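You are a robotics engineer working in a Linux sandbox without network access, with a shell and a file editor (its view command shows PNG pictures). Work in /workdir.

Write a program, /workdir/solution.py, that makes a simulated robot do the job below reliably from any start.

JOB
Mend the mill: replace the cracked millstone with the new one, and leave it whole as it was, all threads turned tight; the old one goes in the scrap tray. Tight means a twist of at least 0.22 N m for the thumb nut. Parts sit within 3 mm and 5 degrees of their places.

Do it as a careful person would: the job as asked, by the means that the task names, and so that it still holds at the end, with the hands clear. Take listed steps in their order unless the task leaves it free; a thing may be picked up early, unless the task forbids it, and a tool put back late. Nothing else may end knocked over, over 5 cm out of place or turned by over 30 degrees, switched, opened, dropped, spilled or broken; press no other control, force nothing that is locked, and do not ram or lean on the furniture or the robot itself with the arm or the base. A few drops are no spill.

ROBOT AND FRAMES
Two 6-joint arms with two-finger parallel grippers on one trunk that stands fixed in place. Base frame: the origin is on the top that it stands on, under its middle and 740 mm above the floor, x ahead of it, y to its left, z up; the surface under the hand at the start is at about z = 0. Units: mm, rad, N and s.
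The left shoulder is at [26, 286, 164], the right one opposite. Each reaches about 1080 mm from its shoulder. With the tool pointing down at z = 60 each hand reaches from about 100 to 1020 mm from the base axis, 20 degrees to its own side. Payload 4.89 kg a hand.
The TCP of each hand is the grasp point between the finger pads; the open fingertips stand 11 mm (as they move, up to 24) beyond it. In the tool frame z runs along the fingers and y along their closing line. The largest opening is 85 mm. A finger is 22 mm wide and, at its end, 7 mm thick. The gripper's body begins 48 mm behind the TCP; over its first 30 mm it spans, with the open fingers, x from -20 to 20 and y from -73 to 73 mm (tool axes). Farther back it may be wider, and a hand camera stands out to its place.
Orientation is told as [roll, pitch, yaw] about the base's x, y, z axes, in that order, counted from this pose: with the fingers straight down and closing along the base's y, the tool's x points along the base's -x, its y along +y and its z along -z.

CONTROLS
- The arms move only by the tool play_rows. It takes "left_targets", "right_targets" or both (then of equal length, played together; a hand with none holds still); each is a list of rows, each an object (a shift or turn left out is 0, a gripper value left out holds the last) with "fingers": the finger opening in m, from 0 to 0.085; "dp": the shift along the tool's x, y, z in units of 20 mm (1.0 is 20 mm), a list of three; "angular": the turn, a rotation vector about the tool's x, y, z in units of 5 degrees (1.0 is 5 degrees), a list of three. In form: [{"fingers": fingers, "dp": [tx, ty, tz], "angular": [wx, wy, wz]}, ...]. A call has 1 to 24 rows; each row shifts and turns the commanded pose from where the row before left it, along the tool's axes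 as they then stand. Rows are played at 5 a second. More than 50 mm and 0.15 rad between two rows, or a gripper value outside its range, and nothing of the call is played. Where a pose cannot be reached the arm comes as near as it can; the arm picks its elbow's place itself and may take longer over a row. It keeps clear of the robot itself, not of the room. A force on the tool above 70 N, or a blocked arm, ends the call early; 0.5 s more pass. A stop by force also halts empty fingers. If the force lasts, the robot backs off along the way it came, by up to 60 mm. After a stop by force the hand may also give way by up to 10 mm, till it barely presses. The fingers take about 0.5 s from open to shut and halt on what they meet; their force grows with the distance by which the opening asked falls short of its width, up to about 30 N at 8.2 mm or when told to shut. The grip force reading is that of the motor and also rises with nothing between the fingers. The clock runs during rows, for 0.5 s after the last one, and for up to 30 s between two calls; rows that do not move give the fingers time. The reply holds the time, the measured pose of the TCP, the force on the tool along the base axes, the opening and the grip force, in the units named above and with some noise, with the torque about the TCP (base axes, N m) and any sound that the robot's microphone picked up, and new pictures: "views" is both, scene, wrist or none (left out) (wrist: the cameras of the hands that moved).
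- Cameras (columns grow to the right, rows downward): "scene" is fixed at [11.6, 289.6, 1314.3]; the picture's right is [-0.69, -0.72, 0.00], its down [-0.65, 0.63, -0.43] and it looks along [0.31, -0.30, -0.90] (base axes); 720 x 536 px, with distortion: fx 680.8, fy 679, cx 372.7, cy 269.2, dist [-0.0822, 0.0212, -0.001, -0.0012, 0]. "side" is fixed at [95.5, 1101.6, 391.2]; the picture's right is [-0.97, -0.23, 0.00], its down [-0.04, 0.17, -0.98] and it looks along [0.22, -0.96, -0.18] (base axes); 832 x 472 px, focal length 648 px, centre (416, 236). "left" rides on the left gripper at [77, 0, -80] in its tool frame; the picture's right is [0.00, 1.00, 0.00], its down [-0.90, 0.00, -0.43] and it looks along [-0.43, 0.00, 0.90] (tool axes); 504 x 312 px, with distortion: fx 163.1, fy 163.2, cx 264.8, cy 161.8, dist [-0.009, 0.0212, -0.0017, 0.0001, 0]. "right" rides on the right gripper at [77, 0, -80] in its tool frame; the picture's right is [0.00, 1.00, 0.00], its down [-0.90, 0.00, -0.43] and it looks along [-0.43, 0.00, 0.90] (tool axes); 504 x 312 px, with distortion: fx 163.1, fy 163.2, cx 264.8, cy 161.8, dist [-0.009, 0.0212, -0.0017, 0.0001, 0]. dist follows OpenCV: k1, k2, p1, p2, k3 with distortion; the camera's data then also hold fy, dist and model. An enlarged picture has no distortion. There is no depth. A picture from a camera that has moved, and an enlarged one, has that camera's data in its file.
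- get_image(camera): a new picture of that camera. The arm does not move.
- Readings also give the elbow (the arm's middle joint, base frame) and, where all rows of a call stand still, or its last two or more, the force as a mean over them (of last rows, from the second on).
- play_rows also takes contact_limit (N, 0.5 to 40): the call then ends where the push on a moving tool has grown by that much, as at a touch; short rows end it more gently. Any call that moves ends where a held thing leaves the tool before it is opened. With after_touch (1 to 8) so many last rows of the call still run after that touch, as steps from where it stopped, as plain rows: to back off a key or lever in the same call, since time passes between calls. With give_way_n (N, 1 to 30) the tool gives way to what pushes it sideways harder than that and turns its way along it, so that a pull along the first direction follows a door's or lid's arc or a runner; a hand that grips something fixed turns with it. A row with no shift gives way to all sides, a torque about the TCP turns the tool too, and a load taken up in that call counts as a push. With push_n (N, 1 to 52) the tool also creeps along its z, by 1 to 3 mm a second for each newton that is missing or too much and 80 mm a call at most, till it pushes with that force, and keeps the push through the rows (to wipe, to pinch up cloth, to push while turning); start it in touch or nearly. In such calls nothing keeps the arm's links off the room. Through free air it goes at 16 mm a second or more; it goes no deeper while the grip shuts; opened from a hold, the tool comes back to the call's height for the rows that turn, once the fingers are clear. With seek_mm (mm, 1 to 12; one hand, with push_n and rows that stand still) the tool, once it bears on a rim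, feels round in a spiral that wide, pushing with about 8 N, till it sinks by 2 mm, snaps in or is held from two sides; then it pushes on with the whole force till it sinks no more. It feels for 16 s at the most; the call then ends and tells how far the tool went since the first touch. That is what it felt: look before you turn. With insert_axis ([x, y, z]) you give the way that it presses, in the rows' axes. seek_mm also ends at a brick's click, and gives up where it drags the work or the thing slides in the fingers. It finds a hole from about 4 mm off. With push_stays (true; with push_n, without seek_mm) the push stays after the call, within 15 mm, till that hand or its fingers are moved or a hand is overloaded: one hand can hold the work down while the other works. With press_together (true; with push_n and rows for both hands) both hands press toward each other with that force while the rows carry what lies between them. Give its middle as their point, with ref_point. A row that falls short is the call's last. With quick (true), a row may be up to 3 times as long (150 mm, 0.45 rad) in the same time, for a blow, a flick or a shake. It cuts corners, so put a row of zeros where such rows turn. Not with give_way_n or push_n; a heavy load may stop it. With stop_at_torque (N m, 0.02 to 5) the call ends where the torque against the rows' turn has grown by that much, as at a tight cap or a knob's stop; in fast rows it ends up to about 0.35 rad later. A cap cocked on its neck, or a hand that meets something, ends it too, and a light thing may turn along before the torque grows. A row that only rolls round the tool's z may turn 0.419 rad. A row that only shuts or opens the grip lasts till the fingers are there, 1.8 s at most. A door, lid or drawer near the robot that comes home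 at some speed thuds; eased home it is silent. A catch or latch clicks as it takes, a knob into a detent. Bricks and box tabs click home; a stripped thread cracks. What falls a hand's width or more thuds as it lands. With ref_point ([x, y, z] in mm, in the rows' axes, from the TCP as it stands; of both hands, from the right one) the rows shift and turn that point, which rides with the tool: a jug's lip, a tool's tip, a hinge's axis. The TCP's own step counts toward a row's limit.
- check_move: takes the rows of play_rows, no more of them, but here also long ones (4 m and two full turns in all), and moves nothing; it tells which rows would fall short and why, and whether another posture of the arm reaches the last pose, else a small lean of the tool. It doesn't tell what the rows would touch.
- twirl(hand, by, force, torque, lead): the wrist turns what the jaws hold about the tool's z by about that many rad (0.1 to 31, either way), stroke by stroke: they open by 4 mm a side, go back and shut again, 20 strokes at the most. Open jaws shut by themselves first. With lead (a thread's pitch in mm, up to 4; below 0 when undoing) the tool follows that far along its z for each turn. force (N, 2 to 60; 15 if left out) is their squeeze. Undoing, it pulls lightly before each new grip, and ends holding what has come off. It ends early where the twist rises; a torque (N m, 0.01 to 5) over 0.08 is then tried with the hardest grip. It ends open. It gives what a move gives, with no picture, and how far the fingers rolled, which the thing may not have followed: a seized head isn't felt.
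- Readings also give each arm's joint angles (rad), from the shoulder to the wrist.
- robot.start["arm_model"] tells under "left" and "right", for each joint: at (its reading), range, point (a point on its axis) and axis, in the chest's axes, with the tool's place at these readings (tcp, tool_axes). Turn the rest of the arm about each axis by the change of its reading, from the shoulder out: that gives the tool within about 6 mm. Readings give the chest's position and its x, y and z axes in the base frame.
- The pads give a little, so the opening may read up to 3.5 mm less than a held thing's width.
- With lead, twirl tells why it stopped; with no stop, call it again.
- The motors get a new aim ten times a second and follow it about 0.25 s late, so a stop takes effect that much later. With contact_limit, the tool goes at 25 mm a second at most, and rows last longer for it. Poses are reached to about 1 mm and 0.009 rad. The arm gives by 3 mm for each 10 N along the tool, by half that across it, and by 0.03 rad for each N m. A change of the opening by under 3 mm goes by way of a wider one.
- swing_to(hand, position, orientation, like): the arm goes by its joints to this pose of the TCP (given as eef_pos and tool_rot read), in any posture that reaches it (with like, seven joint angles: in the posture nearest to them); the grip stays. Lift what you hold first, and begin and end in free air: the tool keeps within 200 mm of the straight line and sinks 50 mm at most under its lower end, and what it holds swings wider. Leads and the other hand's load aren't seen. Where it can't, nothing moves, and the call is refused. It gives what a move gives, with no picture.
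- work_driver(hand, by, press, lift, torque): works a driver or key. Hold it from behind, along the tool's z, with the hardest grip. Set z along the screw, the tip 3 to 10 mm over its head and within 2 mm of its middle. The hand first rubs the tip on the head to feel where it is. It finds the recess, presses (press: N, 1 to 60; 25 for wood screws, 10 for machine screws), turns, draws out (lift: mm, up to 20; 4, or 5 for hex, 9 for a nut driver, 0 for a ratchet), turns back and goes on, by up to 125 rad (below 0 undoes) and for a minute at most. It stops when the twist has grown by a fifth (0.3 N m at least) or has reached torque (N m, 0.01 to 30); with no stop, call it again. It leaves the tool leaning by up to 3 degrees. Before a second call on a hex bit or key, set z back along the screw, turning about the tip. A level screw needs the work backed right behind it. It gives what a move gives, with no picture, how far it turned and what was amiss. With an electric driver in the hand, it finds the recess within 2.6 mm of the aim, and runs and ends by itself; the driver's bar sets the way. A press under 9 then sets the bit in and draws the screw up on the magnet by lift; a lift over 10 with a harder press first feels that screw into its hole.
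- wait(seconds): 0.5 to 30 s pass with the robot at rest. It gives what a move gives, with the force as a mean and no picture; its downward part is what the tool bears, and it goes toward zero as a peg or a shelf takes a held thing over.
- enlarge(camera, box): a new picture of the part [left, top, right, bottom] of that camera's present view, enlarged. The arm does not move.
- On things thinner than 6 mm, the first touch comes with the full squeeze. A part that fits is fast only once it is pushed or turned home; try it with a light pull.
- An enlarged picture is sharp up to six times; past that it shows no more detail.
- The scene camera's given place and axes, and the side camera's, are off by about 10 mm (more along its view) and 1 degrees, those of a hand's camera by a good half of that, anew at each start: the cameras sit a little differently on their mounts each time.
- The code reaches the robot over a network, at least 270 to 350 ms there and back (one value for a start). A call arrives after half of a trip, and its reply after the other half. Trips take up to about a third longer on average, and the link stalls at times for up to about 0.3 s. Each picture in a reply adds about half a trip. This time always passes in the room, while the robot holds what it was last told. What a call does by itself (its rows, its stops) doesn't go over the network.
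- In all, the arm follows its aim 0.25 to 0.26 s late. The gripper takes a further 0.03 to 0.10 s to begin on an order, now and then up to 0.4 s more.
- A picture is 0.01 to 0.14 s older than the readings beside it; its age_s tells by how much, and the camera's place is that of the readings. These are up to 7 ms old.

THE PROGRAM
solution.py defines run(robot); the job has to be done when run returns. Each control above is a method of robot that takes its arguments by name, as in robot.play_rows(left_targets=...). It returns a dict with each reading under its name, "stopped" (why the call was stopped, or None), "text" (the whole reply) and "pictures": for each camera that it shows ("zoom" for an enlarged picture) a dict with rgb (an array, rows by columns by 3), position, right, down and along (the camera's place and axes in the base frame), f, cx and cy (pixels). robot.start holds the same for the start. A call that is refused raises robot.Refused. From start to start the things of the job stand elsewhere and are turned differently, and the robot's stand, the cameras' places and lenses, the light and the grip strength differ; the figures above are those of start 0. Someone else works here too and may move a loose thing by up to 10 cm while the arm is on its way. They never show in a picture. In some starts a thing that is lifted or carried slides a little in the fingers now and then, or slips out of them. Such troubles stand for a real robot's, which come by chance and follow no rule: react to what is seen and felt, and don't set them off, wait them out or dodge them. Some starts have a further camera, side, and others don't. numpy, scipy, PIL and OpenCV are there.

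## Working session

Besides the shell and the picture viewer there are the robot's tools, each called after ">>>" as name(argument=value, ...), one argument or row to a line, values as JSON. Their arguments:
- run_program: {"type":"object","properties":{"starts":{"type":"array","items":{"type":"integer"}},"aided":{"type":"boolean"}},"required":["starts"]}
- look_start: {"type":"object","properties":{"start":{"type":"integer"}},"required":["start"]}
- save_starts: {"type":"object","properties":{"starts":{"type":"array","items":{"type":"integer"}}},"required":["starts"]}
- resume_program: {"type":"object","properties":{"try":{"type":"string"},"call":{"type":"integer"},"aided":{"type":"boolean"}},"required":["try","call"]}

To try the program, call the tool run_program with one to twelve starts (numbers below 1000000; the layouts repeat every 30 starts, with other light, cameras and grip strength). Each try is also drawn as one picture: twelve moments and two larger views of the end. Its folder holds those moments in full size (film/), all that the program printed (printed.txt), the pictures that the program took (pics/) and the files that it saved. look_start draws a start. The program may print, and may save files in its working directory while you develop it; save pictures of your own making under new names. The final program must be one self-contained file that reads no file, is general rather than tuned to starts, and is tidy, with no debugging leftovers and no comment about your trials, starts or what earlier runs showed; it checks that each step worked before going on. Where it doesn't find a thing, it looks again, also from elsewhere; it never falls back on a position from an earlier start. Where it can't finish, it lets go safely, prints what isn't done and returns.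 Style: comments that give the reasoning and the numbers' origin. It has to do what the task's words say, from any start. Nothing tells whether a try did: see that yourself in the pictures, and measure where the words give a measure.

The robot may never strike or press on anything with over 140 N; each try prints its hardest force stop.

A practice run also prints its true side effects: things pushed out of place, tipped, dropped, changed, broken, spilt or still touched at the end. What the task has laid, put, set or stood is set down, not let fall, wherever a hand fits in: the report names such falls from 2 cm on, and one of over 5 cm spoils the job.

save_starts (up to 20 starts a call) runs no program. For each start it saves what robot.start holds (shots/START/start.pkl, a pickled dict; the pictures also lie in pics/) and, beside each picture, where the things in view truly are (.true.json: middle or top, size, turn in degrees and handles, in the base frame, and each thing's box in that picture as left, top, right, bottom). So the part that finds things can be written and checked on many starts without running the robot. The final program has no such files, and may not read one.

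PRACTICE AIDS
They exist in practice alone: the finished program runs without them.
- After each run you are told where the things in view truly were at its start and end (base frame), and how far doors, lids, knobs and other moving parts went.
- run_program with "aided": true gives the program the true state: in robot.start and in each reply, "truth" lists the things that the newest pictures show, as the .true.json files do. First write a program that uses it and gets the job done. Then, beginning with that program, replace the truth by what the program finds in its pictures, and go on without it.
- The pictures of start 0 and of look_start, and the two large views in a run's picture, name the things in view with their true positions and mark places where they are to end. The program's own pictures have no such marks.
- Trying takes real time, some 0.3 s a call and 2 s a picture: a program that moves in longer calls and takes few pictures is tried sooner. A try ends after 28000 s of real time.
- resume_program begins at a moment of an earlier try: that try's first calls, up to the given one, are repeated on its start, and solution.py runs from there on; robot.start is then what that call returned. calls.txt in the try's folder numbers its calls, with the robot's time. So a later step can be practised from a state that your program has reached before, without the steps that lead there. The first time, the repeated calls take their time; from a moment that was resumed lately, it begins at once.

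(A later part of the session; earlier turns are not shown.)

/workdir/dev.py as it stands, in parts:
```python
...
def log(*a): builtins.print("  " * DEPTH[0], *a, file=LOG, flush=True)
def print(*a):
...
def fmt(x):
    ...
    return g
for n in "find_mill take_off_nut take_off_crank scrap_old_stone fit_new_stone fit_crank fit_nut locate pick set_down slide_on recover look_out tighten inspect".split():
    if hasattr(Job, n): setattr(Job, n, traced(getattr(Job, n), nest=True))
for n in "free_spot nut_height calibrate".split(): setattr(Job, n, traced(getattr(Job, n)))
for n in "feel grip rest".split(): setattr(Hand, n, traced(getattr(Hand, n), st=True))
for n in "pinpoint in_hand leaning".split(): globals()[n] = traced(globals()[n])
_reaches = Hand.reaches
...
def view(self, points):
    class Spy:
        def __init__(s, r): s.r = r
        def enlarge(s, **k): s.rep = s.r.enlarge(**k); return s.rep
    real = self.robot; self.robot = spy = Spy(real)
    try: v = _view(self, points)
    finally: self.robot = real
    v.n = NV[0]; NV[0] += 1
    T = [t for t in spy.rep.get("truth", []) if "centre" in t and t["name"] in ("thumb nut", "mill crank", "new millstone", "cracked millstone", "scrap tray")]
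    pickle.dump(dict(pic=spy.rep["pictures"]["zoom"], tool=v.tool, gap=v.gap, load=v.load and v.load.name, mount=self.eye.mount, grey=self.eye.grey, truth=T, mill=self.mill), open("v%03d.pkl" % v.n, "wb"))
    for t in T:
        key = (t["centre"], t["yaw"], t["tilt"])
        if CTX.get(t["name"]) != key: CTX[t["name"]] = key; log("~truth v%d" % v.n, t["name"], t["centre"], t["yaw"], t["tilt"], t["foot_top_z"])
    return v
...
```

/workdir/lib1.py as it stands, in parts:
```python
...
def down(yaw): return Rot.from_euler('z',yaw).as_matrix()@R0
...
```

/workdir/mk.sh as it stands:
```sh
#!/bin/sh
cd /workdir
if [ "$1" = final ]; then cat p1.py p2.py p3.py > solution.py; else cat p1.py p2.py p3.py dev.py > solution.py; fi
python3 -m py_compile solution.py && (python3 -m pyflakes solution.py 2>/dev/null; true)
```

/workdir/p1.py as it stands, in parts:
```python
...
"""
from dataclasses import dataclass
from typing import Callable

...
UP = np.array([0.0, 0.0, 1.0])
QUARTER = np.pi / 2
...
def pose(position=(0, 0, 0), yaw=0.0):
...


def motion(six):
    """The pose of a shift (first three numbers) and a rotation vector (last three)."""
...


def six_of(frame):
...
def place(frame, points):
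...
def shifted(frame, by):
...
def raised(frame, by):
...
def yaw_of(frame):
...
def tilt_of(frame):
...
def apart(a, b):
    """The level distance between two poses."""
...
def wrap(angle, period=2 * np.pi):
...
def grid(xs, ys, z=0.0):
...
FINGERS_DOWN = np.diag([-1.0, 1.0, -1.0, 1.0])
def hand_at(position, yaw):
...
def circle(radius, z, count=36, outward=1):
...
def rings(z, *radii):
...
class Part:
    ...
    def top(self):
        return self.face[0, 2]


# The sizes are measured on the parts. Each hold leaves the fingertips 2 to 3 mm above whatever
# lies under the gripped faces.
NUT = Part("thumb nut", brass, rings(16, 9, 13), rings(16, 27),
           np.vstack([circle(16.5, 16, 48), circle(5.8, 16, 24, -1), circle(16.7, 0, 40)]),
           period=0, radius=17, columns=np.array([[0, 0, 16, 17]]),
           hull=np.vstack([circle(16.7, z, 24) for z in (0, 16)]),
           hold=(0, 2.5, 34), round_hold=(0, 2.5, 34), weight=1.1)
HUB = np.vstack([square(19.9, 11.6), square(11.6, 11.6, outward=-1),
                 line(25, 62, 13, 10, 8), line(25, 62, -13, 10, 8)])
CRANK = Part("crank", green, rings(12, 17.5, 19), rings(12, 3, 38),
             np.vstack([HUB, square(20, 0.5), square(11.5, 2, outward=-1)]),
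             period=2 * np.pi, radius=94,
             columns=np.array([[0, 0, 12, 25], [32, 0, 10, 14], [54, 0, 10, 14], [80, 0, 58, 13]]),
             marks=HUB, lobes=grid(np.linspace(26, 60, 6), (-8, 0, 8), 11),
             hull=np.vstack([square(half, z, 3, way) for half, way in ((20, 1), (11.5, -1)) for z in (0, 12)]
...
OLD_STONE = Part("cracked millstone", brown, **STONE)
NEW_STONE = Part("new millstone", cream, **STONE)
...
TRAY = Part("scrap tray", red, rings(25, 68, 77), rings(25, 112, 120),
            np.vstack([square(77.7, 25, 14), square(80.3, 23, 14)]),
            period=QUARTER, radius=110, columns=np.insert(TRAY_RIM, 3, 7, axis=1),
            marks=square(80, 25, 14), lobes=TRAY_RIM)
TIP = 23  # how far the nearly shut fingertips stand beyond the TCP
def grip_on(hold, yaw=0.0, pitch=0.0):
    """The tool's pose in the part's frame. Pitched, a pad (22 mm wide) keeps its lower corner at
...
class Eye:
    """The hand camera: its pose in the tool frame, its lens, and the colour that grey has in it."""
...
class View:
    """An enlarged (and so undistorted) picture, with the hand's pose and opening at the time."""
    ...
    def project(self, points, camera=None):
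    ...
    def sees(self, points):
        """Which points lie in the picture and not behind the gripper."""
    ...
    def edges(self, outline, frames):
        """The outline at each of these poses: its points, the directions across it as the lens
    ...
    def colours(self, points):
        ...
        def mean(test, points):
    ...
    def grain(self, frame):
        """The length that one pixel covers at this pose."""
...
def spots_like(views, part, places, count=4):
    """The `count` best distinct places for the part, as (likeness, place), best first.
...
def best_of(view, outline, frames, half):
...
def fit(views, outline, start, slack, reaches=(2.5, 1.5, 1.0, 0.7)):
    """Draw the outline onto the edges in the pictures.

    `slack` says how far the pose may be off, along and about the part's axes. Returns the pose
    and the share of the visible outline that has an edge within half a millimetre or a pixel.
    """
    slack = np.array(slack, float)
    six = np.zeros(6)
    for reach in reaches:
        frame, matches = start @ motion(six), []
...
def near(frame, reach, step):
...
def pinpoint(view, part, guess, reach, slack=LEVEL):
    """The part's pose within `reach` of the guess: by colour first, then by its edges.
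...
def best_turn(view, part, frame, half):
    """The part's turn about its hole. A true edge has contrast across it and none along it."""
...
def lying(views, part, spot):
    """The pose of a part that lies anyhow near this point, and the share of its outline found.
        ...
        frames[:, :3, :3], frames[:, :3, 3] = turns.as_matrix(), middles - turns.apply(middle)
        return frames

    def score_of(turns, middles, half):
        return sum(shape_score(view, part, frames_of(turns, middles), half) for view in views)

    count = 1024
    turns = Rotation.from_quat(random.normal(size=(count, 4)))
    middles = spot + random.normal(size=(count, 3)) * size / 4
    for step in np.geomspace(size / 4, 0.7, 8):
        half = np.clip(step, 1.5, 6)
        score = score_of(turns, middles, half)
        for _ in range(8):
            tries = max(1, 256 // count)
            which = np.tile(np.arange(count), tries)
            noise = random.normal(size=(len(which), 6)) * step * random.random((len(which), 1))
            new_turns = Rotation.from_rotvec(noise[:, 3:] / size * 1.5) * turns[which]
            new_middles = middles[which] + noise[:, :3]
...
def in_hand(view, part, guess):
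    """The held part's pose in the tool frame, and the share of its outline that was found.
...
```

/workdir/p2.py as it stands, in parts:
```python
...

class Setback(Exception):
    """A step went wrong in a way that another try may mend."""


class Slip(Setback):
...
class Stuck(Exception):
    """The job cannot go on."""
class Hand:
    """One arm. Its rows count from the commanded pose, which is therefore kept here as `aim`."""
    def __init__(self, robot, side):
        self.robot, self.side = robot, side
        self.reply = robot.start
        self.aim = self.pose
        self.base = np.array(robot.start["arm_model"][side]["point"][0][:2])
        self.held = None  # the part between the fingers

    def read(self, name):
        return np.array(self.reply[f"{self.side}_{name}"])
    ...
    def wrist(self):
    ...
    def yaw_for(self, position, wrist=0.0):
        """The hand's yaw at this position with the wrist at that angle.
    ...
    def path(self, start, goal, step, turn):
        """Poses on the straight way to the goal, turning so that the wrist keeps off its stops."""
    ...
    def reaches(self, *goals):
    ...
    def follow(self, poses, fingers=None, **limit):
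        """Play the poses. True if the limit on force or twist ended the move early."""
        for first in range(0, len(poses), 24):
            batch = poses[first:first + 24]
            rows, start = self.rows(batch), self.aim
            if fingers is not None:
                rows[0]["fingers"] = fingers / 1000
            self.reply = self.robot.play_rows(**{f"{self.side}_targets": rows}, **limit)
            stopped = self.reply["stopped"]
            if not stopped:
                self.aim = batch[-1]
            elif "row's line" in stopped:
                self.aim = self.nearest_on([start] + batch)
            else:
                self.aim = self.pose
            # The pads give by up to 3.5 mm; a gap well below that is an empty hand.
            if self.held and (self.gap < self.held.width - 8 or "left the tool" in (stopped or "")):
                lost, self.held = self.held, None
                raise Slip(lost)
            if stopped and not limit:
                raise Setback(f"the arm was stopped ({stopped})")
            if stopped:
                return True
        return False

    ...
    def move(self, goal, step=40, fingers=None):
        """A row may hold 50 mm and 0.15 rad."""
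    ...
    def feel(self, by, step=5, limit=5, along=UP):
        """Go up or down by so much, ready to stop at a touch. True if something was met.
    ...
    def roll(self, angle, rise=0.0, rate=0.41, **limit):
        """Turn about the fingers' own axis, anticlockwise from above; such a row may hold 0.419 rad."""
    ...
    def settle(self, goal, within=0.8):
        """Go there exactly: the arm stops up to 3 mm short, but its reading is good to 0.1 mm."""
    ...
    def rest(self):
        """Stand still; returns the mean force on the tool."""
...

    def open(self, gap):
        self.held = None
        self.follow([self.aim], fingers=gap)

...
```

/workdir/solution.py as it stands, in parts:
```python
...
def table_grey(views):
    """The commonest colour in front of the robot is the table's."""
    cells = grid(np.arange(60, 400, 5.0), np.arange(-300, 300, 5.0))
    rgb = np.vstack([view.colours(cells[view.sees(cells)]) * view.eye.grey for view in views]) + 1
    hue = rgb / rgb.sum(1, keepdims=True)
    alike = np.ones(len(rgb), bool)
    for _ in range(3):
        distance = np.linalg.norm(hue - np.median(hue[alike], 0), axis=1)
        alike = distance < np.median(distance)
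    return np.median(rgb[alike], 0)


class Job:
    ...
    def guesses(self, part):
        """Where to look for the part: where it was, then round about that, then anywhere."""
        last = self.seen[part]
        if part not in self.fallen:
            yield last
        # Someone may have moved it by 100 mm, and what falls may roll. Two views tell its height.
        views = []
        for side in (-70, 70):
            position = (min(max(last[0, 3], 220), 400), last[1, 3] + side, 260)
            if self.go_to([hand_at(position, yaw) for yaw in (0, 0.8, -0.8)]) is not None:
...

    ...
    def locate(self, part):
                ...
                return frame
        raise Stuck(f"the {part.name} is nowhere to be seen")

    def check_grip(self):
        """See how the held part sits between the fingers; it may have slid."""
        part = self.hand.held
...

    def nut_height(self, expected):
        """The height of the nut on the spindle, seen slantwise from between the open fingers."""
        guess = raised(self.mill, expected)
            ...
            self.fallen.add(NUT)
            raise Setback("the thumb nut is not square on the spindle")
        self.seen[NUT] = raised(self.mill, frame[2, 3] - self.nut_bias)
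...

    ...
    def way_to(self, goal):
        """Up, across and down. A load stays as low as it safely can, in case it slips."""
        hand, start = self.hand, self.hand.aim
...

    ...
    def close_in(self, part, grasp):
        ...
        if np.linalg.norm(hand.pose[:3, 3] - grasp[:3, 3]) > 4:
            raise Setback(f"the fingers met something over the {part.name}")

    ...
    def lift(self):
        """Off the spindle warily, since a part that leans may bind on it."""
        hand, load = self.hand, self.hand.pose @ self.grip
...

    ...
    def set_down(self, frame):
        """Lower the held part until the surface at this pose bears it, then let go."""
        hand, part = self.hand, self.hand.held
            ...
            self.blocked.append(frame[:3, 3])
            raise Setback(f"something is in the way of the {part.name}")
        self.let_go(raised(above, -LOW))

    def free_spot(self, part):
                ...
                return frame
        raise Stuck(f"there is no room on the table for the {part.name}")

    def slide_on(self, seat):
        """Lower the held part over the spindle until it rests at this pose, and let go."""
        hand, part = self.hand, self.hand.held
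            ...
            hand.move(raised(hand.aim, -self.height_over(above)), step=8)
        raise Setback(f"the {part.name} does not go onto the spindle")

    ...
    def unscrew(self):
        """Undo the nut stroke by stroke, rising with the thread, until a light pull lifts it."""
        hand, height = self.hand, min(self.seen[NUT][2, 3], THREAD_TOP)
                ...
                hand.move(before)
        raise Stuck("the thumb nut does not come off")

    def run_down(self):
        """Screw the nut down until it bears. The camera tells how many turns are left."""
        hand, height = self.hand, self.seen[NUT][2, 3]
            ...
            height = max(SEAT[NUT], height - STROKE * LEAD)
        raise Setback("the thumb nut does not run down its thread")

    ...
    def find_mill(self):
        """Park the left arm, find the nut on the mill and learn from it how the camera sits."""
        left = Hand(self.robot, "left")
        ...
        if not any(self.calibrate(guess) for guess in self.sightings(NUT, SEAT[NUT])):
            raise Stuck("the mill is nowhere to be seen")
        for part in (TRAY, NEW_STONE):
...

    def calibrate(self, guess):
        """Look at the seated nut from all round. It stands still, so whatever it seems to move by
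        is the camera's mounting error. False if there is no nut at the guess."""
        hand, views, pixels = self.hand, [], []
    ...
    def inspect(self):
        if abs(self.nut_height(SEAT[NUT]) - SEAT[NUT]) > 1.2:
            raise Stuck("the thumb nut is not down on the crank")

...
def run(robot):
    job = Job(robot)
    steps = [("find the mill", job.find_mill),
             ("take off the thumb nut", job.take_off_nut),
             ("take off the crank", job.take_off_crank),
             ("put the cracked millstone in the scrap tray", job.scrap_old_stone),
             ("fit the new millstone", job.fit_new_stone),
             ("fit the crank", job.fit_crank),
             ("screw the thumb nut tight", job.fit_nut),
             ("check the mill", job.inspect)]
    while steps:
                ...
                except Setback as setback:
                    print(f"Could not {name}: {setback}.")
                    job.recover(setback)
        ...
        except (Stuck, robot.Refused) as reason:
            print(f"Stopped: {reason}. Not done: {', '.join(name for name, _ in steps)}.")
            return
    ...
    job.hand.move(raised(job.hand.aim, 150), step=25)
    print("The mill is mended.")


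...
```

```bash
cd /workdir && python3 - <<'E'
s=open('p1.py').read()
def rep(a,b):
    global s
    assert s.count(a)==1,(s.count(a),a)
    s=s.replace(a,b)
rep("from dataclasses import dataclass\n","from dataclasses import dataclass, replace\n")
rep('''        return self.face[0, 2]
''','''        return self.face[0, 2]

    @property
    def turns(self):
        """The turns about its hole that leave it looking the same."""
        return np.arange(0, 2 * np.pi - 0.01, self.period or QUARTER / 2)
''')
rep('''    middles = spot + random.normal(size=(count, 3)) * size / 4
''','''    # The point may be the part's middle or lie anywhere out to its edges.
    anchors = (random.choice(part.hull[:, :3], count) - middle) * random.random((count, 1))
    middles = spot - turns.apply(anchors) + random.normal(size=(count, 3)) * size / 6
''')
open('p1.py','w').write(s)

s=open('p2.py').read()
rep('''        self.held = None  # the part between the fingers
''','''        self.held = None  # the part between the fingers
        self.width = 0.0  # and its width there
''')
rep("self.gap < self.held.width - 8","self.gap < self.width - 8")
a=s.index("    def open(self, gap):")
s=s[:a]+'''    def open(self, width):
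        """Open the fingers round something of this width."""
        self.held = None
        self.follow([self.aim], fingers=width + PLAY)

    def grip(self, part, width):
        """Meet the part softly, at a third of the full squeeze, and only then shut."""
        self.follow([self.aim], fingers=width - 3)
        self.follow([self.aim], fingers=0)
        gap = self.gap
        if not -4.5 < gap - width < 3:
            self.open(width)
            raise Setback(f"the fingers shut to {gap:.0f} mm, which is not the {part.name}")
        self.held, self.width = part, width
'''
rep('''class Setback(Exception):''','''PLAY = 15  # by how much the open fingers are wider than a part


def hand_bulk(gap):
    """The hand as balls (middle in the tool frame, radius), from the fingertips to the wrist."""
    finger = np.array([[-7, gap / 2 + 4, TIP - 4, 4], [7, gap / 2 + 4, TIP - 4, 4],
                       [0, gap / 2 + 8, 0, 12], [0, 0.3 * gap + 25, -35, 20]])
    return np.vstack([finger, finger * (1, -1, 1, 1), [0, 0, -90, 45], [77, 0, -90, 35], [0, 0, -190, 65]])


class Setback(Exception):''')
open('p2.py','w').write(s)
E
cat > p3.py <<'E'


# ---------------------------------------------------------------- the job

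# Heights of the undersides in the whole mill, measured over the table.
SEAT = {OLD_STONE: 46, NEW_STONE: 46, CRANK: 84, NUT: 96}
SAG = motion([0, 0, 2.5, 0, 0.14, 0])  # without the nut the crank hangs by 8 degrees
SPINDLE_TIP = 112
THREAD_TOP = 104           # where the loose nut rests on the thread
LEAD = 1.25 / (2 * np.pi)  # the thread's rise per rad: 8 mm in six turns and a half
# The bare mill as columns: the wooden base with its corners, the pan, the bedstone, the spindle.
MILL = np.array([[x, y, 20, 32] for x in (-58, 58) for y in (-58, 58)]
                + [[0, 0, 20, 90], [0, 0, 42, 81], [0, 0, 46, 53], [0, 0, SPINDLE_TIP, 6]])
LEAFLET_FOOT = 120  # it stands like a roof at least so far behind the spindle, 265 high on a run of 96
TRAY_FLOOR = 4
WRIST_END = 2.8     # the joint's stop is at 3.05 rad
STROKE = 2 * WRIST_END
TIGHT = 0.28        # the 0.22 N m asked for, plus twice the reading's noise
FIRM = 0.40         # the twist aimed at; the pads slip near 0.55 N m

LOW = 68       # a carried part's underside clears the tallest loose thing, the crank, by 10 mm
TRAVEL = 195   # TCP height at which the empty hand clears even a stone that leans on the spindle
HOVER = 105    # TCP height over a part's underside for a close look
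# Poses for a wide look, high over the leaflets. The first two show the whole table.
LOOKOUTS = [hand_at((230, -150, 400), 0), hand_at((230, 100, 400), 0), hand_at((200, 0, 380), QUARTER),
            hand_at((380, -300, 400), -0.8), hand_at((380, 200, 400), 0.8)]
TABLE = (np.arange(0, 560, 5.0), np.arange(-600, 440, 5.0))


def table_grey(views):
    """The commonest colour in front of the robot is the table's."""
    cells = grid(np.arange(60, 400, 5.0), np.arange(-300, 300, 5.0))
    rgb = np.vstack([view.colours(cells[view.sees(cells)]) * view.eye.grey for view in views]) + 1
    hue = rgb / rgb.sum(1, keepdims=True)
    alike = np.ones(len(rgb), bool)
    for _ in range(3):
        distance = np.linalg.norm(hue - np.median(hue[alike], 0), axis=1)
        alike = distance < np.median(distance)
    return np.median(rgb[alike], 0)


def columns_at(frame, columns):
    return np.c_[place(frame, columns[:, :3]), columns[:, 3]]


def lean_of(tool):
    return tilt_of(tool @ FINGERS_DOWN)


def heading_of(tool):
    return yaw_of(tool @ FINGERS_DOWN)


class Job:
    def __init__(self, robot):
        self.robot = robot
        self.hand = Hand(robot, "right")
        self.eye = Eye(robot.start["pictures"]["right"], self.hand.pose)
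        self.seen = {}       # the last known pose of each part
        self.unsure = set()  # parts that may have fallen or been knocked, and lie anyhow
        self.survey = []     # the latest wide views
        self.blocked = []    # places where the table turned out not to be free
        self.mill = None     # on the spindle's axis at table height, x along the crank
        self.grip = None     # the held part's pose in the tool frame
        self.askew = False   # whether that is a makeshift grip on a part that lay askew
        self.missed = 0      # grips that have failed in a row
        self.nut_bias = 0.0  # by how much the camera reads the nut too high

    def seat(self, part):
        return raised(self.mill, SEAT[part])

    def on_spindle(self, frame):
        return apart(frame, self.mill) < 6

    # ------------------------------------------------------------ keeping clear

    def skyline(self, points, radius, without=None):
        """The height of the tallest known thing within this distance of each point."""
        if self.mill is None:
            return np.zeros(points.shape[:-1])
        columns = [columns_at(self.mill, MILL)]
        for part, frame in self.seen.items():
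            if part not in (without, self.hand.held):
                columns.append(columns_at(frame, part.columns))
                columns[-1][:, 2] += part.columns[:, 3] * np.sin(tilt_of(frame))
        columns = np.vstack(columns)
        gaps = np.linalg.norm(points[..., None, :2] - columns[:, :2], axis=-1) - columns[:, 3]
        tops = np.where(gaps < np.expand_dims(radius, -1), columns[:, 2], 0).max(-1)
        behind = points[..., 0] + radius - self.mill[0, 3] - LEAFLET_FOOT
        return np.maximum(tops, np.clip(behind * 265 / 96, 0, 265))

    def room(self, tool, gap=85, margin=15, without=None):
        """How far the hand is above all known things within the margin round it."""
        balls = columns_at(tool, hand_bulk(gap))
        return (balls[:, 2] - balls[:, 3] - self.skyline(balls[:, :3], balls[:, 3] + margin, without)).min()

    def awkwardness(self, tool, width, part):
        """Room for the open fingers counts most, then an upright hand, then a camera that stands
        toward the robot and so away from the leaflet."""
        crowding = sum(max(0, -self.room(tool, width + PLAY, margin, part)) for margin in (0, 5))
        return 0.05 * crowding + lean_of(tool) + 0.02 * abs(heading_of(tool))

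    def way_to(self, goal):
        """Up, across and down. A load stays as low as it safely can, in case it slips."""
        hand, start = self.hand, self.hand.aim
        if apart(start, goal) < 30 and np.linalg.norm(six_of(np.linalg.inv(start) @ goal)[3:]) < 0.3:
            return hand.path(start, goal, 30, 0.14)
        across = [start] + hand.path(start, goal, 22 if hand.held else 45, 0.14)
        needs = []
        for tool in across:
            if hand.held:
                load = tool @ self.grip
                floor = max(LOW, self.skyline(load[:3, 3], hand.held.radius + 18) + 10)
                lowest = load[2, 3] - hand.held.radius * np.sin(tilt_of(load))
                needs.append(tool[2, 3] + max(floor - lowest, 10 - self.room(tool, hand.width)))
            else:
                needs.append(max(TRAVEL, tool[2, 3] + 20 - self.room(tool, margin=25)))
        for k, tool in enumerate(across):  # climb to each need at a slope of 1.5
            need = max(need - 1.5 * apart(tool, other) for need, other in zip(needs, across))
            across[k] = raised(tool, max(0, need - tool[2, 3]))
        way = []
        for a, b in zip([start] + across, across + [goal]):
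            if np.abs(a - b).max() > 1e-3:
                way += hand.path(a, b, 45 if apart(a, b) > 1 or not hand.held else 25, 0.145)
        return way

    def go_to(self, goal, *beyond):
        """Go to the goal if it and the poses beyond it are in reach; tells whether they are."""
        way = self.way_to(goal)
        if not self.hand.reaches(*way[3::4], goal, *beyond):
            return False
        self.hand.follow(way, None if self.hand.held else 85)
        return True

    # ------------------------------------------------------------ looking

    def view(self, points):
        hand = self.hand
        box = self.eye.box(hand.pose, points) or [0, 0, *map(int, self.eye.size)]
        picture = self.robot.enlarge(camera="right", box=box)["pictures"]["zoom"]
        load = columns_at(self.grip, hand.held.columns) if hand.held else ()
        return View(picture, self.eye, hand.pose, hand.gap, load)

    def look_at(self, frame, radius, height):
        return self.view(np.vstack([frame[:3, 3] + circle(radius, z)[:, :3] for z in (0, height)]))

    def look_out(self, lookouts):
        cells = grid(*(axis[::8] for axis in TABLE))
        self.survey = [self.view(cells) for lookout in lookouts if self.go_to(lookout)]

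    def before_leaflet(self, places):
        return places if self.mill is None else places[places[:, 0] < self.mill[0, 3] + LEAFLET_FOOT + 20]

    def spots(self, views, part, places):
        """Likely poses of the part. Lying anyhow, it may show only as a patch of its colour."""
        patterns = [part]
        if part in self.unsure:
            patterns.append(replace(part, face=rings(part.top, 4), ground=rings(part.top, 1.4 * part.radius)))
        for pattern in patterns if views else ():
            for likeness, spot in spots_like(views, pattern, self.before_leaflet(places), 2):
                if likeness > 0.25:
                    yield pose(spot)

    def sightings(self, part, z=0):
        """Likely poses of the part on the whole table: by the latest wide views, then by fresh ones."""
        for lookouts in (None, LOOKOUTS[:2], LOOKOUTS[2:]):
            if lookouts:
                self.look_out(lookouts)
            yield from self.spots(self.survey, part, grid(*TABLE, z))

    def guesses(self, part):
        """Where to look for the part: where it was, then round about that, then anywhere."""
        last = self.seen[part]
        if part not in self.unsure:
            yield last
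        # Someone may have moved it by 100 mm, and what falls may roll. Two views tell its height.
        views, x = [], np.clip(last[0, 3], 220, self.mill[0, 3] + 30)
        for y in last[1, 3] + np.array([-70, 70]):
            if any(self.go_to(hand_at((x, y, 280), yaw)) for yaw in (0, 0.8, -0.8)):
                views.append(self.look_at(pose((*last[:2, 3], 0)), 190 + part.radius / 2, 100))
        heights = np.arange(0, 115, 8) if part in self.unsure and len(views) > 1 else [0]
        yield from self.spots(views, part, np.vstack([near(pose((*last[:2, 3], z)), 180, 6) for z in heights]))
        self.survey = []
        yield from self.sightings(part)

    def hover(self, frame, height, yaws):
        """Bring the hand over this pose, at the first of these yaws that is in reach."""
        for yaw in yaws:
            tool = hand_at((*frame[:2, 3], height), yaw)
            if self.go_to(raised(tool, max(0, 8 - self.room(tool)))):
                return True
        return False

    def examine(self, part, guess):
        """The exact pose of a part that lies flat near the guess, or None. It counts once two
        looks agree on it, since someone may be moving it."""
        height = max(guess[2, 3] + HOVER, LOW + self.grip[2, 3] if self.hand.held else 0)
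        for _ in range(5):
            yaws = sorted(wrap(yaw_of(guess) + part.turns), key=abs) + [0, 0.8, -0.8]
            if not self.hover(guess, height, yaws):
                return None
            view = self.look_at(guess, 65 if part is CRANK else part.radius + 18, part.top)
            frame, likeness, found = pinpoint(view, part, guess, 24)
            if likeness < 0.35:
                return None
            if apart(frame, guess) < 4:
                return frame if found > 0.6 else None
            guess = frame
        return None

    def examine_fallen(self, part, guess):
        """The pose of a part that lies anyhow near the guess, or None, from three sides."""
        views = [self.look_at(guess, 1.3 * part.radius + 25, 2 * part.top) for yaw in (-QUARTER, 0, QUARTER)
                 if self.hover(guess, max(TRAVEL, guess[2, 3] + HOVER + 30), (yaw, yaw + 0.7, yaw - 0.7))]
        if len(views) < 2:
            return None
        frame, found = lying(views, part, guess[:3, 3] + part.top * UP)
        if found < 0.5:
            return None
        floor = min((0, TRAY_FLOOR, SEAT[part]), key=lambda z: abs(z - frame[2, 3]))
        if tilt_of(frame) < 0.08 and abs(frame[2, 3] - floor) < 3:
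            frame = pose((*frame[:2, 3], floor), yaw_of(frame))
        return frame

    def locate(self, part):
        for guess in self.guesses(part):
            frame = (self.examine_fallen if part in self.unsure else self.examine)(part, guess)
            if frame is not None:
                self.seen[part] = frame
                return frame
        if part is not TRAY:
            self.unsure.add(part)
        raise Setback(f"the {part.name} is nowhere to be seen")

    def check_grip(self):
        """See how the held part sits between the fingers; it may have slid."""
        part = self.hand.held
        view = self.look_at(self.hand.pose @ self.grip, min(part.radius, 46) + 16, part.top)
        view.load = ()
        grip, found = in_hand(view, part, self.grip)
        if found > 0.55:
            self.grip = grip

    def nut_height(self, expected):
        """The height of the nut on the spindle, seen slantwise from between the open fingers."""
        guess = raised(self.mill, expected)
        view = self.look_at(guess, 26, NUT.top)
        frame = best_of(view, NUT.outline, [raised(guess, z) for z in np.arange(-9, 9, 0.4)], 0.5)
        frame, found = fit([view], NUT.outline, frame, (0.02, 0.02, 3, 0.001, 0.001, 0.001), (1.0, 0.7))
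        if found < 0.4:
            self.unsure.add(NUT)
            raise Setback("the thumb nut is not square on the spindle")
        self.seen[NUT] = raised(self.mill, frame[2, 3] - self.nut_bias)
        return self.seen[NUT][2, 3]

    def crank_turn(self, views, axis):
        """The yaw of the crank under the seated nut."""
        crank = best_turn(views[0], CRANK, pose((*axis, SEAT[CRANK])), 1.0)
        uncovered = HUB[np.abs(HUB[:, :2]).max(1) > NUT.radius]
        return yaw_of(fit(views, uncovered, crank, (0.3, 0.3, 0.3, 0.001, 0.001, 0.1))[0])

    # ------------------------------------------------------------ carrying

    def grips_for(self, part, frame):
        """Ways to take the part, best first, as (the tool's pose on it, width, makeshift or not).

        A part that leans far is taken by a round piece with the hand pitched, so that the hand
        leans one way as it takes the part and the other way as it stands it up.
        """
        ways = [(0.1 * (turn > 0 and part is CRANK), grip_on(part.hold, turn), part.hold[2], False)
                for turn in ((0, np.pi) if part is CRANK else part.turns)]
        downhill = np.arctan2(-frame[2, 1], -frame[2, 0])
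        for turn in downhill + np.array([0, -0.4, 0.4]):
            for pitch in (0.3, 0.55, 0.8):
                ways += [(0.3 + 0.5 * pitch, grip_on(part.round_hold, turn + flip, pitch * np.cos(flip)),
                          part.round_hold[2], True) for flip in (0, np.pi)]
        ways = [way for way in ways if lean_of(frame @ way[1]) < 1.05]
        ways.sort(key=lambda way: way[0] + self.awkwardness(frame @ way[1], way[2], part))
        return [way[1:] for way in ways]

    def close_in(self, part, grasp, width):
        """From above, bring the open fingers before the part and slide them in beside it."""
        hand, ready = self.hand, grasp @ pose(-22 * UP)
        self.unsure.add(part)
        hand.open(width)
        if not hand.feel(ready[2, 3] - hand.aim[2, 3]):
            hand.settle(ready)
            hand.feel(22, along=grasp[:3, 2])
        if np.linalg.norm(hand.pose[:3, 3] - grasp[:3, 3]) > 4:
            raise Setback(f"the fingers met something over the {part.name}")

    def take(self, part, grip, width, askew=False):
        self.hand.grip(part, width)
        self.grip, self.askew, self.missed = np.linalg.inv(grip), askew, 0
        self.unsure.add(part)

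    def pick(self, part, frame):
        ways = self.grips_for(part, frame)
        first = self.missed % max(len(ways), 1)  # after a miss, from another side
        for grip, width, askew in ways[first:] + ways[:first]:
            grasp = frame @ grip
            ready = grasp @ pose(-22 * UP)
            above = raised(ready, max(frame[2, 3] + HOVER - ready[2, 3], 8 - self.room(ready), 15))
            if self.go_to(above, ready, grasp):
                self.missed += 1
                self.close_in(part, grasp, width)
                self.take(part, grip, width, askew)
                return self.lift()
        raise Stuck(f"the {part.name} lies where the fingers cannot take it")

    def lift(self):
        """Off the spindle warily, since a part that leans may bind on it."""
        hand, part, load = self.hand, self.hand.held, self.hand.pose @ self.grip
        rise = SPINDLE_TIP + 8 - load[2, 3] + min(part.radius, 52) * np.sin(tilt_of(load))
        if apart(load, self.mill) < 60 and rise > 0 and hand.feel(rise, limit=part.weight + 12):
            raise Setback(f"the {part.name} binds on the spindle")

    def fetch(self, part):
        """Get the part into the hand by its proper grip."""
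        if not self.hand.held:
            self.pick(part, self.locate(part))
        if self.askew:
            self.set_down(self.free_spot(part))
            self.fetch(part)

    def tool_for(self, frame):
        return frame @ np.linalg.inv(self.grip)

    def height_over(self, frame):
        return (self.hand.pose @ self.grip)[2, 3] - frame[2, 3]

    def tools_for(self, part, frame, grip, width):
        """The tool poses that put the part at this pose or one like it, best first."""
        tools = [frame @ pose(yaw=turn) @ np.linalg.inv(grip) for turn in part.turns]
        return sorted(tools, key=lambda tool: self.awkwardness(tool, width, part))

    def bring(self, frame, height):
        """Carry the held part to so high over this pose, or one like it; returns where it is."""
        for tool in self.tools_for(self.hand.held, frame, self.grip, self.hand.width):
            if self.go_to(raised(tool, height), tool):
                return raised(tool, height) @ self.grip
        self.blocked.append(frame[:3, 3])
        raise Setback(f"the place for the {self.hand.held.name} is out of reach")

    def let_go(self, frame):
        self.seen[self.hand.held] = frame
        self.unsure.discard(self.hand.held)
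        self.hand.open(self.hand.width)

    def set_down(self, frame):
        """Lower the held part until the surface at this pose bears it, then let go."""
        hand, part = self.hand, self.hand.held
        above = self.bring(frame, LOW)
        if self.askew:
            return self.put_down_here()
        self.check_grip()
        hand.move(self.tool_for(above))
        if not hand.feel(12 - LOW):
            hand.settle(self.tool_for(raised(above, 9 - LOW)), within=1.5)
            hand.feel(-22, step=1.5, limit=part.weight / 2 + 3)
        if self.height_over(frame) > 8:
            self.blocked.append(frame[:3, 3])
            raise Setback(f"something is in the way of the {part.name}")
        self.let_go(raised(above, -LOW))

    def put_down_here(self):
        """Lower the held part onto whatever is under it, pressing enough to swing it flat."""
        hand, part = self.hand, self.hand.held
        hand.feel(-(hand.pose @ self.grip)[2, 3] - 8, step=3, limit=part.weight + 6)
        self.let_go(hand.pose @ self.grip)
        self.unsure.add(part)
        hand.feel(-22, along=hand.aim[:3, 2])

    def clearance(self, part):
        """A map of the table: the distance from each cell to the nearest thing but this part."""
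        cells = grid(*TABLE)
        taken = np.ones(len(cells), bool)
        if not self.survey:
            self.look_out(LOOKOUTS[:2])
        for view in self.survey:
            # The table is grey and not dark. What any view shows as table is table.
            rgb = view.colours(cells)
            taken &= ~(view.sees(cells) & (np.ptp(rgb, axis=1) < 0.25 * rgb.mean(1)) & (rgb.mean(1) > 0.45))
        # The mill's pan and the new stone pass for grey, and the hand needs room beside tall things.
        taken |= (self.skyline(cells, 10, part) > 0) | (self.skyline(cells, 40, part) > 100)
        taken |= cells[:, 0] > self.mill[0, 3] + 90
        for spot in self.blocked:
            taken |= np.linalg.norm(cells[:, :2] - spot[:2], axis=1) < 40
        free = np.pad(~taken.reshape(len(TABLE[0]), -1), 2).astype(np.uint8)
        free = cv2.morphologyEx(free, cv2.MORPH_CLOSE, np.ones((3, 3)))  # the cracks between the planks
        return 5 * cv2.distanceTransform(free, cv2.DIST_L2, 5)[2:-2, 2:-2]

    def free_spot(self, part):
        """A clear patch of table near the mill."""
        cells, clearance = grid(*TABLE), self.clearance(part)
        needs = np.vstack([part.columns + (0, 0, 0, 10), (0, 0, 0, 45)])  # 45: half the open hand's width
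        options = []
        for turn in (0, QUARTER, 2 * QUARTER, -QUARTER) if part is CRANK else (0,):
            yaw = yaw_of(self.mill) + turn
            spare = np.min([map_coordinates(clearance, (cells - cells[0] + middle)[:, :2].T / 5, order=1) - need
                            for *middle, need in columns_at(pose(yaw=yaw), needs)], axis=0)
            cost = np.linalg.norm(cells - self.mill[:3, 3], axis=1) - 8 * np.minimum(spare, 15) + 25 * abs(turn)
            cost[spare < -5] = np.inf
            for _ in range(6):
                best = cost.argmin()
                options.append((cost[best], pose(cells[best], yaw)))
                cost[np.linalg.norm(cells - cells[best], axis=1) < 50] = np.inf
        held = self.hand.held is part
        grip, width = (self.grip, self.hand.width) if held else (np.linalg.inv(grip_on(part.hold)), part.hold[2])
        for cost, frame in sorted(options, key=lambda option: option[0]):
            for tool in self.tools_for(part, frame, grip, width)[:3]:
                roomy = cost < np.inf and self.room(tool, width + PLAY, 5, part) > -6
                if roomy and self.hand.reaches(raised(tool, TRAVEL - tool[2, 3]), tool):
                    return frame
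        raise Stuck(f"there is no room on the table for the {part.name}")

    def slide_on(self, seat):
        """Lower the held part over the spindle until it rests at this pose, and let go."""
        hand, part = self.hand, self.hand.held
        drop = SPINDLE_TIP + 10 - seat[2, 3]
        above = self.bring(seat, drop)
        # The chamfers catch about 2 mm, so further tries go round the first at that distance.
        for offset in ((0, 0), (0, 0), (1.8, 0), (-1.8, 0), (0, 1.8), (0, -1.8)):
            self.check_grip()
            hand.settle(self.tool_for(above @ pose((*offset, 0))), within=0.5)
            for _ in range(4):
                if not hand.feel(-min(self.height_over(seat) + 10, 28), step=2):
                    hand.feel(-(self.height_over(seat) + 10), step=3, limit=6)
                if self.height_over(seat) < 3:
                    return self.let_go(raised(above, -drop))
                # It bears on an edge: press, and give way to the side at the arm's 6.7 N a mm.
                hand.move(raised(hand.aim, -2))
                hand.move(shifted(hand.aim, hand.rest() * (1, 1, 0) / 6.7))
            hand.move(raised(hand.aim, -self.height_over(above)), step=8)
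        self.askew = True  # the grip may not be what it seems, so the next try takes a fresh one
        raise Setback(f"the {part.name} does not go onto the spindle")

    # ------------------------------------------------------------ the thread

    def reach_for_nut(self, height, wrist):
        """Put the open fingers round the nut on the spindle, with the wrist wound to this angle."""
        hand, width = self.hand, NUT.hold[2]
        grasp = pose((*self.mill[:2, 3], height), hand.yaw_for(self.mill[:3, 3], wrist)) @ grip_on(NUT.hold)
        if apart(hand.aim, grasp) < 5 and abs(hand.aim[2, 3] - grasp[2, 3]) < 12:
            hand.open(width)
            hand.roll(hand.wrist - wrist, grasp[2, 3] - hand.aim[2, 3])
            if apart(hand.pose, grasp) > 1.2 or lean_of(hand.aim) > 0.01:
                hand.settle(grasp)
        elif self.go_to(raised(grasp, TRAVEL - grasp[2, 3])):
            self.close_in(NUT, grasp, width)
        else:
            raise Stuck("the thumb nut is out of reach")

    def take_nut(self):
        self.take(NUT, grip_on(NUT.hold), NUT.hold[2])

    def unscrew(self):
        """Undo the nut stroke by stroke, rising with the thread, until a light pull lifts it."""
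        hand, height = self.hand, min(self.seen[NUT][2, 3], THREAD_TOP)
        for _ in range(14):  # the thread takes seven strokes
            self.reach_for_nut(height, WRIST_END)
            if height == SEAT[NUT]:
                self.nut_bias += self.nut_height(height) - height
            self.take_nut()
            rise = min(LEAD * STROKE, THREAD_TOP + 0.5 - height)
            hand.roll(STROKE, rise)
            height += rise
            self.seen[NUT] = raised(self.mill, height)
            if height > THREAD_TOP - 1:
                before = hand.aim
                if not hand.feel(16, step=1.5, limit=4):
                    return
                hand.move(before)
        raise Setback("the thumb nut does not come off")

    def run_down(self):
        """Screw the nut down until it bears. The camera tells how many turns are left."""
        hand, height = self.hand, self.seen[NUT][2, 3]
        for _ in range(14):
            self.reach_for_nut(height, -WRIST_END)
            height = self.nut_height(height)
            self.take_nut()
            if height > THREAD_TOP - 1:  # some 3 N on it help the thread to start
                hand.move(raised(hand.aim, -1))
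            # A stop comes late, so the last 1.5 rad (0.3 mm, the camera's error) go slowly.
            quick = np.clip((height - SEAT[NUT]) / LEAD - 1.5, 0, STROKE)
            borne = quick > 0 and hand.roll(-quick, -quick * LEAD, stop_at_torque=0.2)
            if not borne and quick < STROKE:
                borne = hand.roll(quick - STROKE, (quick - STROKE) * LEAD, rate=0.14, stop_at_torque=0.2)
            if borne and height - STROKE * LEAD < SEAT[NUT] + 0.6:
                return
            height = max(SEAT[NUT], height - STROKE * LEAD)
        raise Setback("the thumb nut does not run down its thread")

    def tighten(self):
        """Turn on in small steps and read the twist at rest. It grows by 1.15 N m a rad, so a step
        overshoots by 0.08 N m at most. Returns the last reading."""
        hand, twists = self.hand, []
        for _ in range(45):
            if hand.wrist > WRIST_END:
                self.reach_for_nut(SEAT[NUT], 0)
                self.take_nut()
            hand.roll(-0.07)
            twists.append(hand.read("torque")[2])
            # A twist that is tight but grows no more means that the pads slip.
            if twists[-1] > FIRM or (len(twists) >= 5 and min(twists[-5:]) > TIGHT):
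                self.let_go(self.seat(NUT))
                return twists[-1]
        raise Setback(f"the thumb nut takes only {twists[-1]:.2f} N m")

    # ------------------------------------------------------------ the steps

    def find_mill(self):
        """Park the left arm, find the nut on the mill and learn from it how the camera sits."""
        if not self.survey:
            self.park_left_arm()
        self.hand.move(raised(self.hand.aim, max(0, 400 - self.hand.aim[2, 3])))
        self.look_out(LOOKOUTS[:2])
        self.eye.grey = table_grey(self.survey)
        if not any(self.calibrate(guess) for guess in self.sightings(NUT, SEAT[NUT])):
            raise Setback("the mill is nowhere to be seen")
        for part in (TRAY, NEW_STONE):
            guess = next(self.sightings(part), None)
            if guess is None:
                raise Setback(f"the {part.name} is nowhere to be seen")
            view = min(self.survey, key=lambda view: apart(view.tool, guess))
            self.seen[part] = pinpoint(view, part, guess, 15)[0]

    def park_left_arm(self):
        """Up over the leaflets and round its own base, until it points away from the work."""
        left = Hand(self.robot, "left")
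        left.move(raised(left.aim, 430 - left.aim[2, 3]))
        for bearing in np.linspace(0.2, 2.2, 5):
            direction = np.array([np.cos(bearing), np.sin(bearing)])
            left.move(hand_at((*(left.base + 360 * direction), 430), bearing + 0.3), step=48)

    def calibrate(self, guess):
        """Look at the seated nut from all round. It stands still, so whatever it seems to move by
        is the camera's mounting error. False if there is no nut at the guess."""
        hand, views, pixels = self.hand, [], []
        # Four turns of the hand show the sideways errors; other heights and offsets the rest.
        for ahead, side, z, yaw in ((0, 0, 280, 0), (0, 60, 230, 0), (0, 0, 190, -QUARTER),
                                    (60, 0, 230, QUARTER), (0, 0, 190, QUARTER), (0, 0, 190, 2.6)):
            goal = pose((*guess[:2, 3], z), yaw) @ hand_at((ahead, side, 0), 0)
            if not hand.reaches(goal):
                continue
            hand.move(goal)
            view = self.look_at(guess, 45, NUT.top)
            frame, likeness, found = pinpoint(view, NUT, guess, 28, (5, 5, 5, 0.02, 0.02, 0.01))
            if likeness > 0.5 and found > 0.6:
                guess = guess if views else pose((*frame[:2, 3], guess[2, 3]))
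                views.append(view)
                pixels.append(view.project(place(frame, NUT.top * UP)))
            elif not views:
                return False
        if len(views) < 4:
            return False

        def residuals(unknown):
            top = np.r_[unknown[6:], SEAT[NUT] + NUT.top]
            misses = [(view.project(top, view.camera @ motion(unknown[:6])) - pixel) * view.grain(pose(top))
                      for view, pixel in zip(views, pixels)]
            # A view is good to 0.15 mm; the mount is stated to be off by some 6 mm and 0.01 rad.
            return np.r_[np.concatenate(misses) / 0.15, unknown[:3] / 6, unknown[3:6] / 0.01]

        answer = least_squares(residuals, np.r_[np.zeros(6), guess[:2, 3]], x_scale="jac")
        if np.std(answer.fun[:-6]) > 3:
            return False
        self.eye.mount = self.eye.mount @ motion(answer.x[:6])
        self.mill = pose((*answer.x[6:], 0), self.crank_turn(views, answer.x[6:]))
        self.seen.update({part: self.seat(part) for part in (NUT, CRANK, OLD_STONE)})
        return True

    def take_off_nut(self):
        if not self.hand.held:
            frame = self.locate(NUT) if NUT in self.unsure else self.seen[NUT]
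            if self.on_spindle(frame) and frame[2, 3] < THREAD_TOP + 2:
                self.unscrew()
            else:
                self.pick(NUT, frame)
        self.set_down(self.free_spot(NUT))

    def take_off_crank(self):
        if not self.hand.held:
            self.pick(CRANK, self.locate(CRANK) if CRANK in self.unsure else self.seat(CRANK) @ SAG)
        self.set_down(self.free_spot(CRANK))

    def scrap_old_stone(self):
        self.fetch(OLD_STONE)
        self.set_down(raised(self.locate(TRAY), TRAY_FLOOR))
        if apart(self.locate(OLD_STONE), self.locate(TRAY)) > 25:  # the tray's floor is 150 wide
            raise Setback("the cracked millstone is not in the tray")

    def fit_new_stone(self):
        self.fetch(NEW_STONE)
        self.slide_on(self.seat(NEW_STONE))
        frame = self.locate(NEW_STONE)
        if apart(frame, self.mill) > 3 or abs(wrap(yaw_of(frame) - yaw_of(self.mill), QUARTER)) > 0.09:
            raise Setback("the new millstone is not square on the spindle")

    def fit_crank(self):
        self.fetch(CRANK)
        self.slide_on(self.seat(CRANK))

    def fit_nut(self):
        if not self.hand.held:
            frame = self.locate(NUT)
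            if not (self.on_spindle(frame) and tilt_of(frame) < 0.1 and frame[2, 3] < THREAD_TOP + 2):
                self.pick(NUT, frame)
        if self.hand.held:
            self.fetch(NUT)
            self.slide_on(raised(self.mill, THREAD_TOP))
        self.run_down()
        twist = self.tighten()
        if abs(self.nut_height(SEAT[NUT]) - SEAT[NUT]) > 1.2:
            raise Setback("the thumb nut is not down on the crank")
        print(f"The thumb nut is tight at {twist:.2f} N m.")

    def inspect(self):
        self.hand.move(raised(self.hand.aim, TRAVEL - self.hand.aim[2, 3]), step=25)
        turn = self.crank_turn([self.look_at(self.seat(CRANK), 70, CRANK.top)], self.mill[:2, 3])
        off = abs(np.degrees(wrap(turn - yaw_of(self.mill))))
        if off > 5:
            raise Stuck(f"the crank stands {off:.0f} degrees from where it was")

    # ------------------------------------------------------------ when things go wrong

    def recover(self, setback):
        """Get clear for the next try. What is caught on the spindle or its thread stays there."""
        hand = self.hand
        if isinstance(setback, Slip):
            self.seen[setback.part] = pose((*hand.pose[:2, 3], 0))
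        if hand.held:
            load = hand.pose @ self.grip
            if apart(load, self.mill) < 60 and load[2, 3] < SPINDLE_TIP:
                self.put_down_here()
        if not hand.held:
            hand.feel(20, limit=15)
            hand.move(raised(hand.aim, max(0, TRAVEL - hand.aim[2, 3])), step=25)

    def leave(self):
        """Set down what is still held, on a free spot if need be, and raise the open hand."""
        hand = self.hand
        for put_away in (lambda: self.set_down(self.free_spot(hand.held)), self.put_down_here):
            with suppress(Setback, Stuck, self.robot.Refused):
                if hand.held:
                    put_away()
        with suppress(Setback, self.robot.Refused):
            hand.move(raised(hand.aim, max(0, 300 - hand.aim[2, 3])), step=25)

    def persist(self, name, step):
        setback = None
        for _ in range(8):
            try:
                if setback:
                    self.recover(setback)
                return step()
            except Setback as new:
                setback = new
                print(f"Could not {name}: {setback}.")
        with suppress(Setback):
            self.recover(setback)
        raise Stuck("eight tries failed")


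def run(robot):
    job = Job(robot)
    steps = [("find the mill", job.find_mill),
             ("take off the thumb nut", job.take_off_nut),
             ("take off the crank", job.take_off_crank),
             ("put the cracked millstone in the scrap tray", job.scrap_old_stone),
             ("fit the new millstone", job.fit_new_stone),
             ("fit the crank", job.fit_crank),
             ("screw the thumb nut tight", job.fit_nut),
             ("check the mill", job.inspect)]
    try:
        while steps:
            job.persist(*steps[0])
            steps.pop(0)
        print("The mill is mended.")
    except (Stuck, robot.Refused) as reason:
        print(f"Stopped: {reason}. Not done: {', '.join(name for name, _ in steps)}.")
    job.leave()
E
sed -i 's/^from dataclasses import dataclass, replace/from contextlib import suppress\nfrom dataclasses import dataclass, replace/' p1.py
python3 - <<'E'
s=open('/workdir/dev.py').read()
s=s.replace('"pinpoint in_hand leaning"','"pinpoint in_hand lying"').replace("load=v.load and v.load.name","load=np.array(v.load)").replace('"free_spot nut_height calibrate"','"free_spot nut_height calibrate crank_turn"').replace("tighten inspect","tighten inspect put_down_here close_in")
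open('/workdir/dev.py','w').write(s)
E
./mk.sh && python3 t5.py
```

```text
016_start20 (49, 50) new millstone [303.5  70.6 101.7] yaw -167 tilt 53 found 0.75 shape 0.94 [([303.0, 70.0, 102.0], 15.0, 53)] 4.0s
016_start20 (17, 19) new millstone [303.2  70.7 102.2] yaw -74 tilt 53 found 0.68 shape 0.89 [([303.0, 70.0, 102.0], 15.0, 53)] 5.3s
016_start20 (36, 37) new millstone [501.9 -24.2 107.1] yaw 127 tilt 76 found 0.37 shape 0.56 [([303.0, 70.0, 102.0], 15.0, 53)] 4.1s
016_start1 (19, 20) crank [196.4 158.2  28.5] yaw -149 tilt 2 found 0.84 shape 1.05 [([196.0, 159.0, 29.0], -149.0, 0)] 3.3s
016_start1 (23, 24) crank [196.4 165.7  29.6] yaw -153 tilt 2 found 0.84 shape 1.07 [([196.0, 167.0, 29.0], -153.0, 0)] 3.5s
```

```bash
cd /workdir && python3 - <<'E'
s=open('p3.py').read()
def rep(a,b):
    global s
    assert s.count(a)==1,(s.count(a),a)
    s=s.replace(a,b)
rep('''            for pitch in (0.3, 0.55, 0.8):
                ways += [(0.3 + 0.5 * pitch, grip_on(part.round_hold, turn + flip, pitch * np.cos(flip)),
                          part.round_hold[2], True) for flip in (0, np.pi)]
''','''            # Turned so that the camera ends on the low side, more than 0.65 rad would put it on the table.
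            for flip, pitch in ((0, 0.3), (0, 0.65), (np.pi, -0.3), (np.pi, -0.65), (np.pi, -0.95)):
                grip = grip_on(part.round_hold, turn + flip, pitch)
                ways.append((0.3 + 0.5 * abs(pitch), grip, part.round_hold[2], True))
''')
rep('''        for pattern in patterns if views else ():
            for likeness, spot in spots_like(views, pattern, self.before_leaflet(places), 2):
                if likeness > 0.25:
                    yield pose(spot)

    def sightings(self, part, z=0):
        """Likely poses of the part on the whole table: by the latest wide views, then by fresh ones."""
        for lookouts in (None, LOOKOUTS[:2], LOOKOUTS[2:]):
            if lookouts:
                self.look_out(lookouts)
''','''        if self.mill is not None:
            places = places[places[:, 0] < self.mill[0, 3] + LEAFLET_FOOT + 20]
        ranks = zip(*(spots_like(views, pattern, places, 3) for pattern in patterns if views))
        return [pose(spot) for rank in ranks for likeness, spot in rank if likeness > 0.25]

    def sightings(self, part, z=0, fresh=False):
        """Likely poses of the part on the whole table: by the latest wide views, then by new ones."""
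        if not fresh:
            yield from self.spots(self.survey, part, grid(*TABLE, z))
        for lookouts in (LOOKOUTS[:2], LOOKOUTS[2:]):
            self.look_out(lookouts)
''')
rep('''    def before_leaflet(self, places):
        return places if self.mill is None else places[places[:, 0] < self.mill[0, 3] + LEAFLET_FOOT + 20]

''','')
rep('''        self.survey = []
        yield from self.sightings(part)
''','''        yield from self.sightings(part, fresh=True)
''')
rep('''        if not self.survey:
            self.look_out(LOOKOUTS[:2])
        for view in self.survey:''','''        for view in self.survey:''')
rep("and raise the open hand.","and raise the hand.")
open('p3.py','w').write(s)
E
cat > chaos.py <<'E'

# ======== dev only: deliberate drops to exercise the recovery
CH = dict(left=CHAOS["n"], rng=None)
_go = Job.go_to
def go_to(self, goal, *beyond):
    h = self.hand
    if CH["rng"] is None: CH["rng"] = np.random.default_rng(int(abs(self.robot.start["right_eef_pos"][0] * 10)) + int(self.robot.start["pictures"]["right"]["rgb"].sum()) + CHAOS["seed"])
    if h.held and CH["left"] and not self.askew and h.held in CHAOS["parts"]():
        way = self.way_to(goal)
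        ks = [k for k, t in enumerate(way[:-1]) if CHAOS["d"][0] < apart(t @ self.grip, self.mill) < CHAOS["d"][1] and (t @ self.grip)[2, 3] > 60]
        if ks and CH["rng"].random() < CHAOS["p"] and h.reaches(*way[3::4], goal, *beyond):
            k = int(CH["rng"].choice(ks)); CH["left"] -= 1
            part = h.held
            if k > 20: h.follow(way[:k - 20]); way = way[k - 20:]; k = 20
            way = way[:k + 3]
            rows = h.rows(way); rows[k]["fingers"] = 0.07
            log("DROP", fmt(part), fmt(way[k] @ self.grip), "d=%.0f" % apart(way[k] @ self.grip, self.mill))
            h.reply = self.robot.play_rows(right_targets=rows); h.aim = way[-1] if not h.reply["stopped"] else h.pose; h.held = None
            raise Slip(part)
    return _go(self, goal, *beyond)
Job.go_to = go_to
E
cat > mk.sh <<'E'
#!/bin/sh
cd /workdir
if [ "$1" = final ]; then cat p1.py p2.py p3.py > solution.py
elif [ "$1" = chaos ]; then (cat p1.py p2.py p3.py dev.py; echo "CHAOS = $2"; cat chaos.py) > solution.py
else cat p1.py p2.py p3.py dev.py > solution.py; fi
python3 -m py_compile solution.py
E
cat > sm.py <<'E'
"""short summary of a dev log: drops, searches, picks, setbacks"""
import sys,re,glob
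for d in sys.argv[1:]:
    print('==',d); lasttruth={}; show=False
    for l in open(d+'/log.txt'):
        s=l.strip()
        if s.startswith('~truth'):
            m=re.match(r'~truth v\d+ (.*?) (\[.*)',s); lasttruth[m[1]]=m[2]
        elif s.startswith('lying'):
            m=re.match(r'lying (\(.*?\)) (\w+) .*-> (.*)',s)
            t=[v for k,v in lasttruth.items() if m[2] in k]
            print('  lying',m[1],m[2],m[3],'| true',t[0] if t else '')
        elif s.startswith(('DROP','PRINT','Traceback','TEXT')) and 'slipped out' not in s: print(' ',s[:150])
        elif 'slipped out' in s and s.startswith('PRINT'): print('  slip:',s[16:60])
        elif s.startswith('close_in'):
            m=re.match(r'close_in (\w+) (<.*?\|(\S+) (\S+) \S+>) (\d+)',s)
            if abs(float(m[3]))+abs(float(m[4]))>12: print('  grasp',m[1],m[2],m[5])
E
./mk.sh
```

```text
(no output)
```

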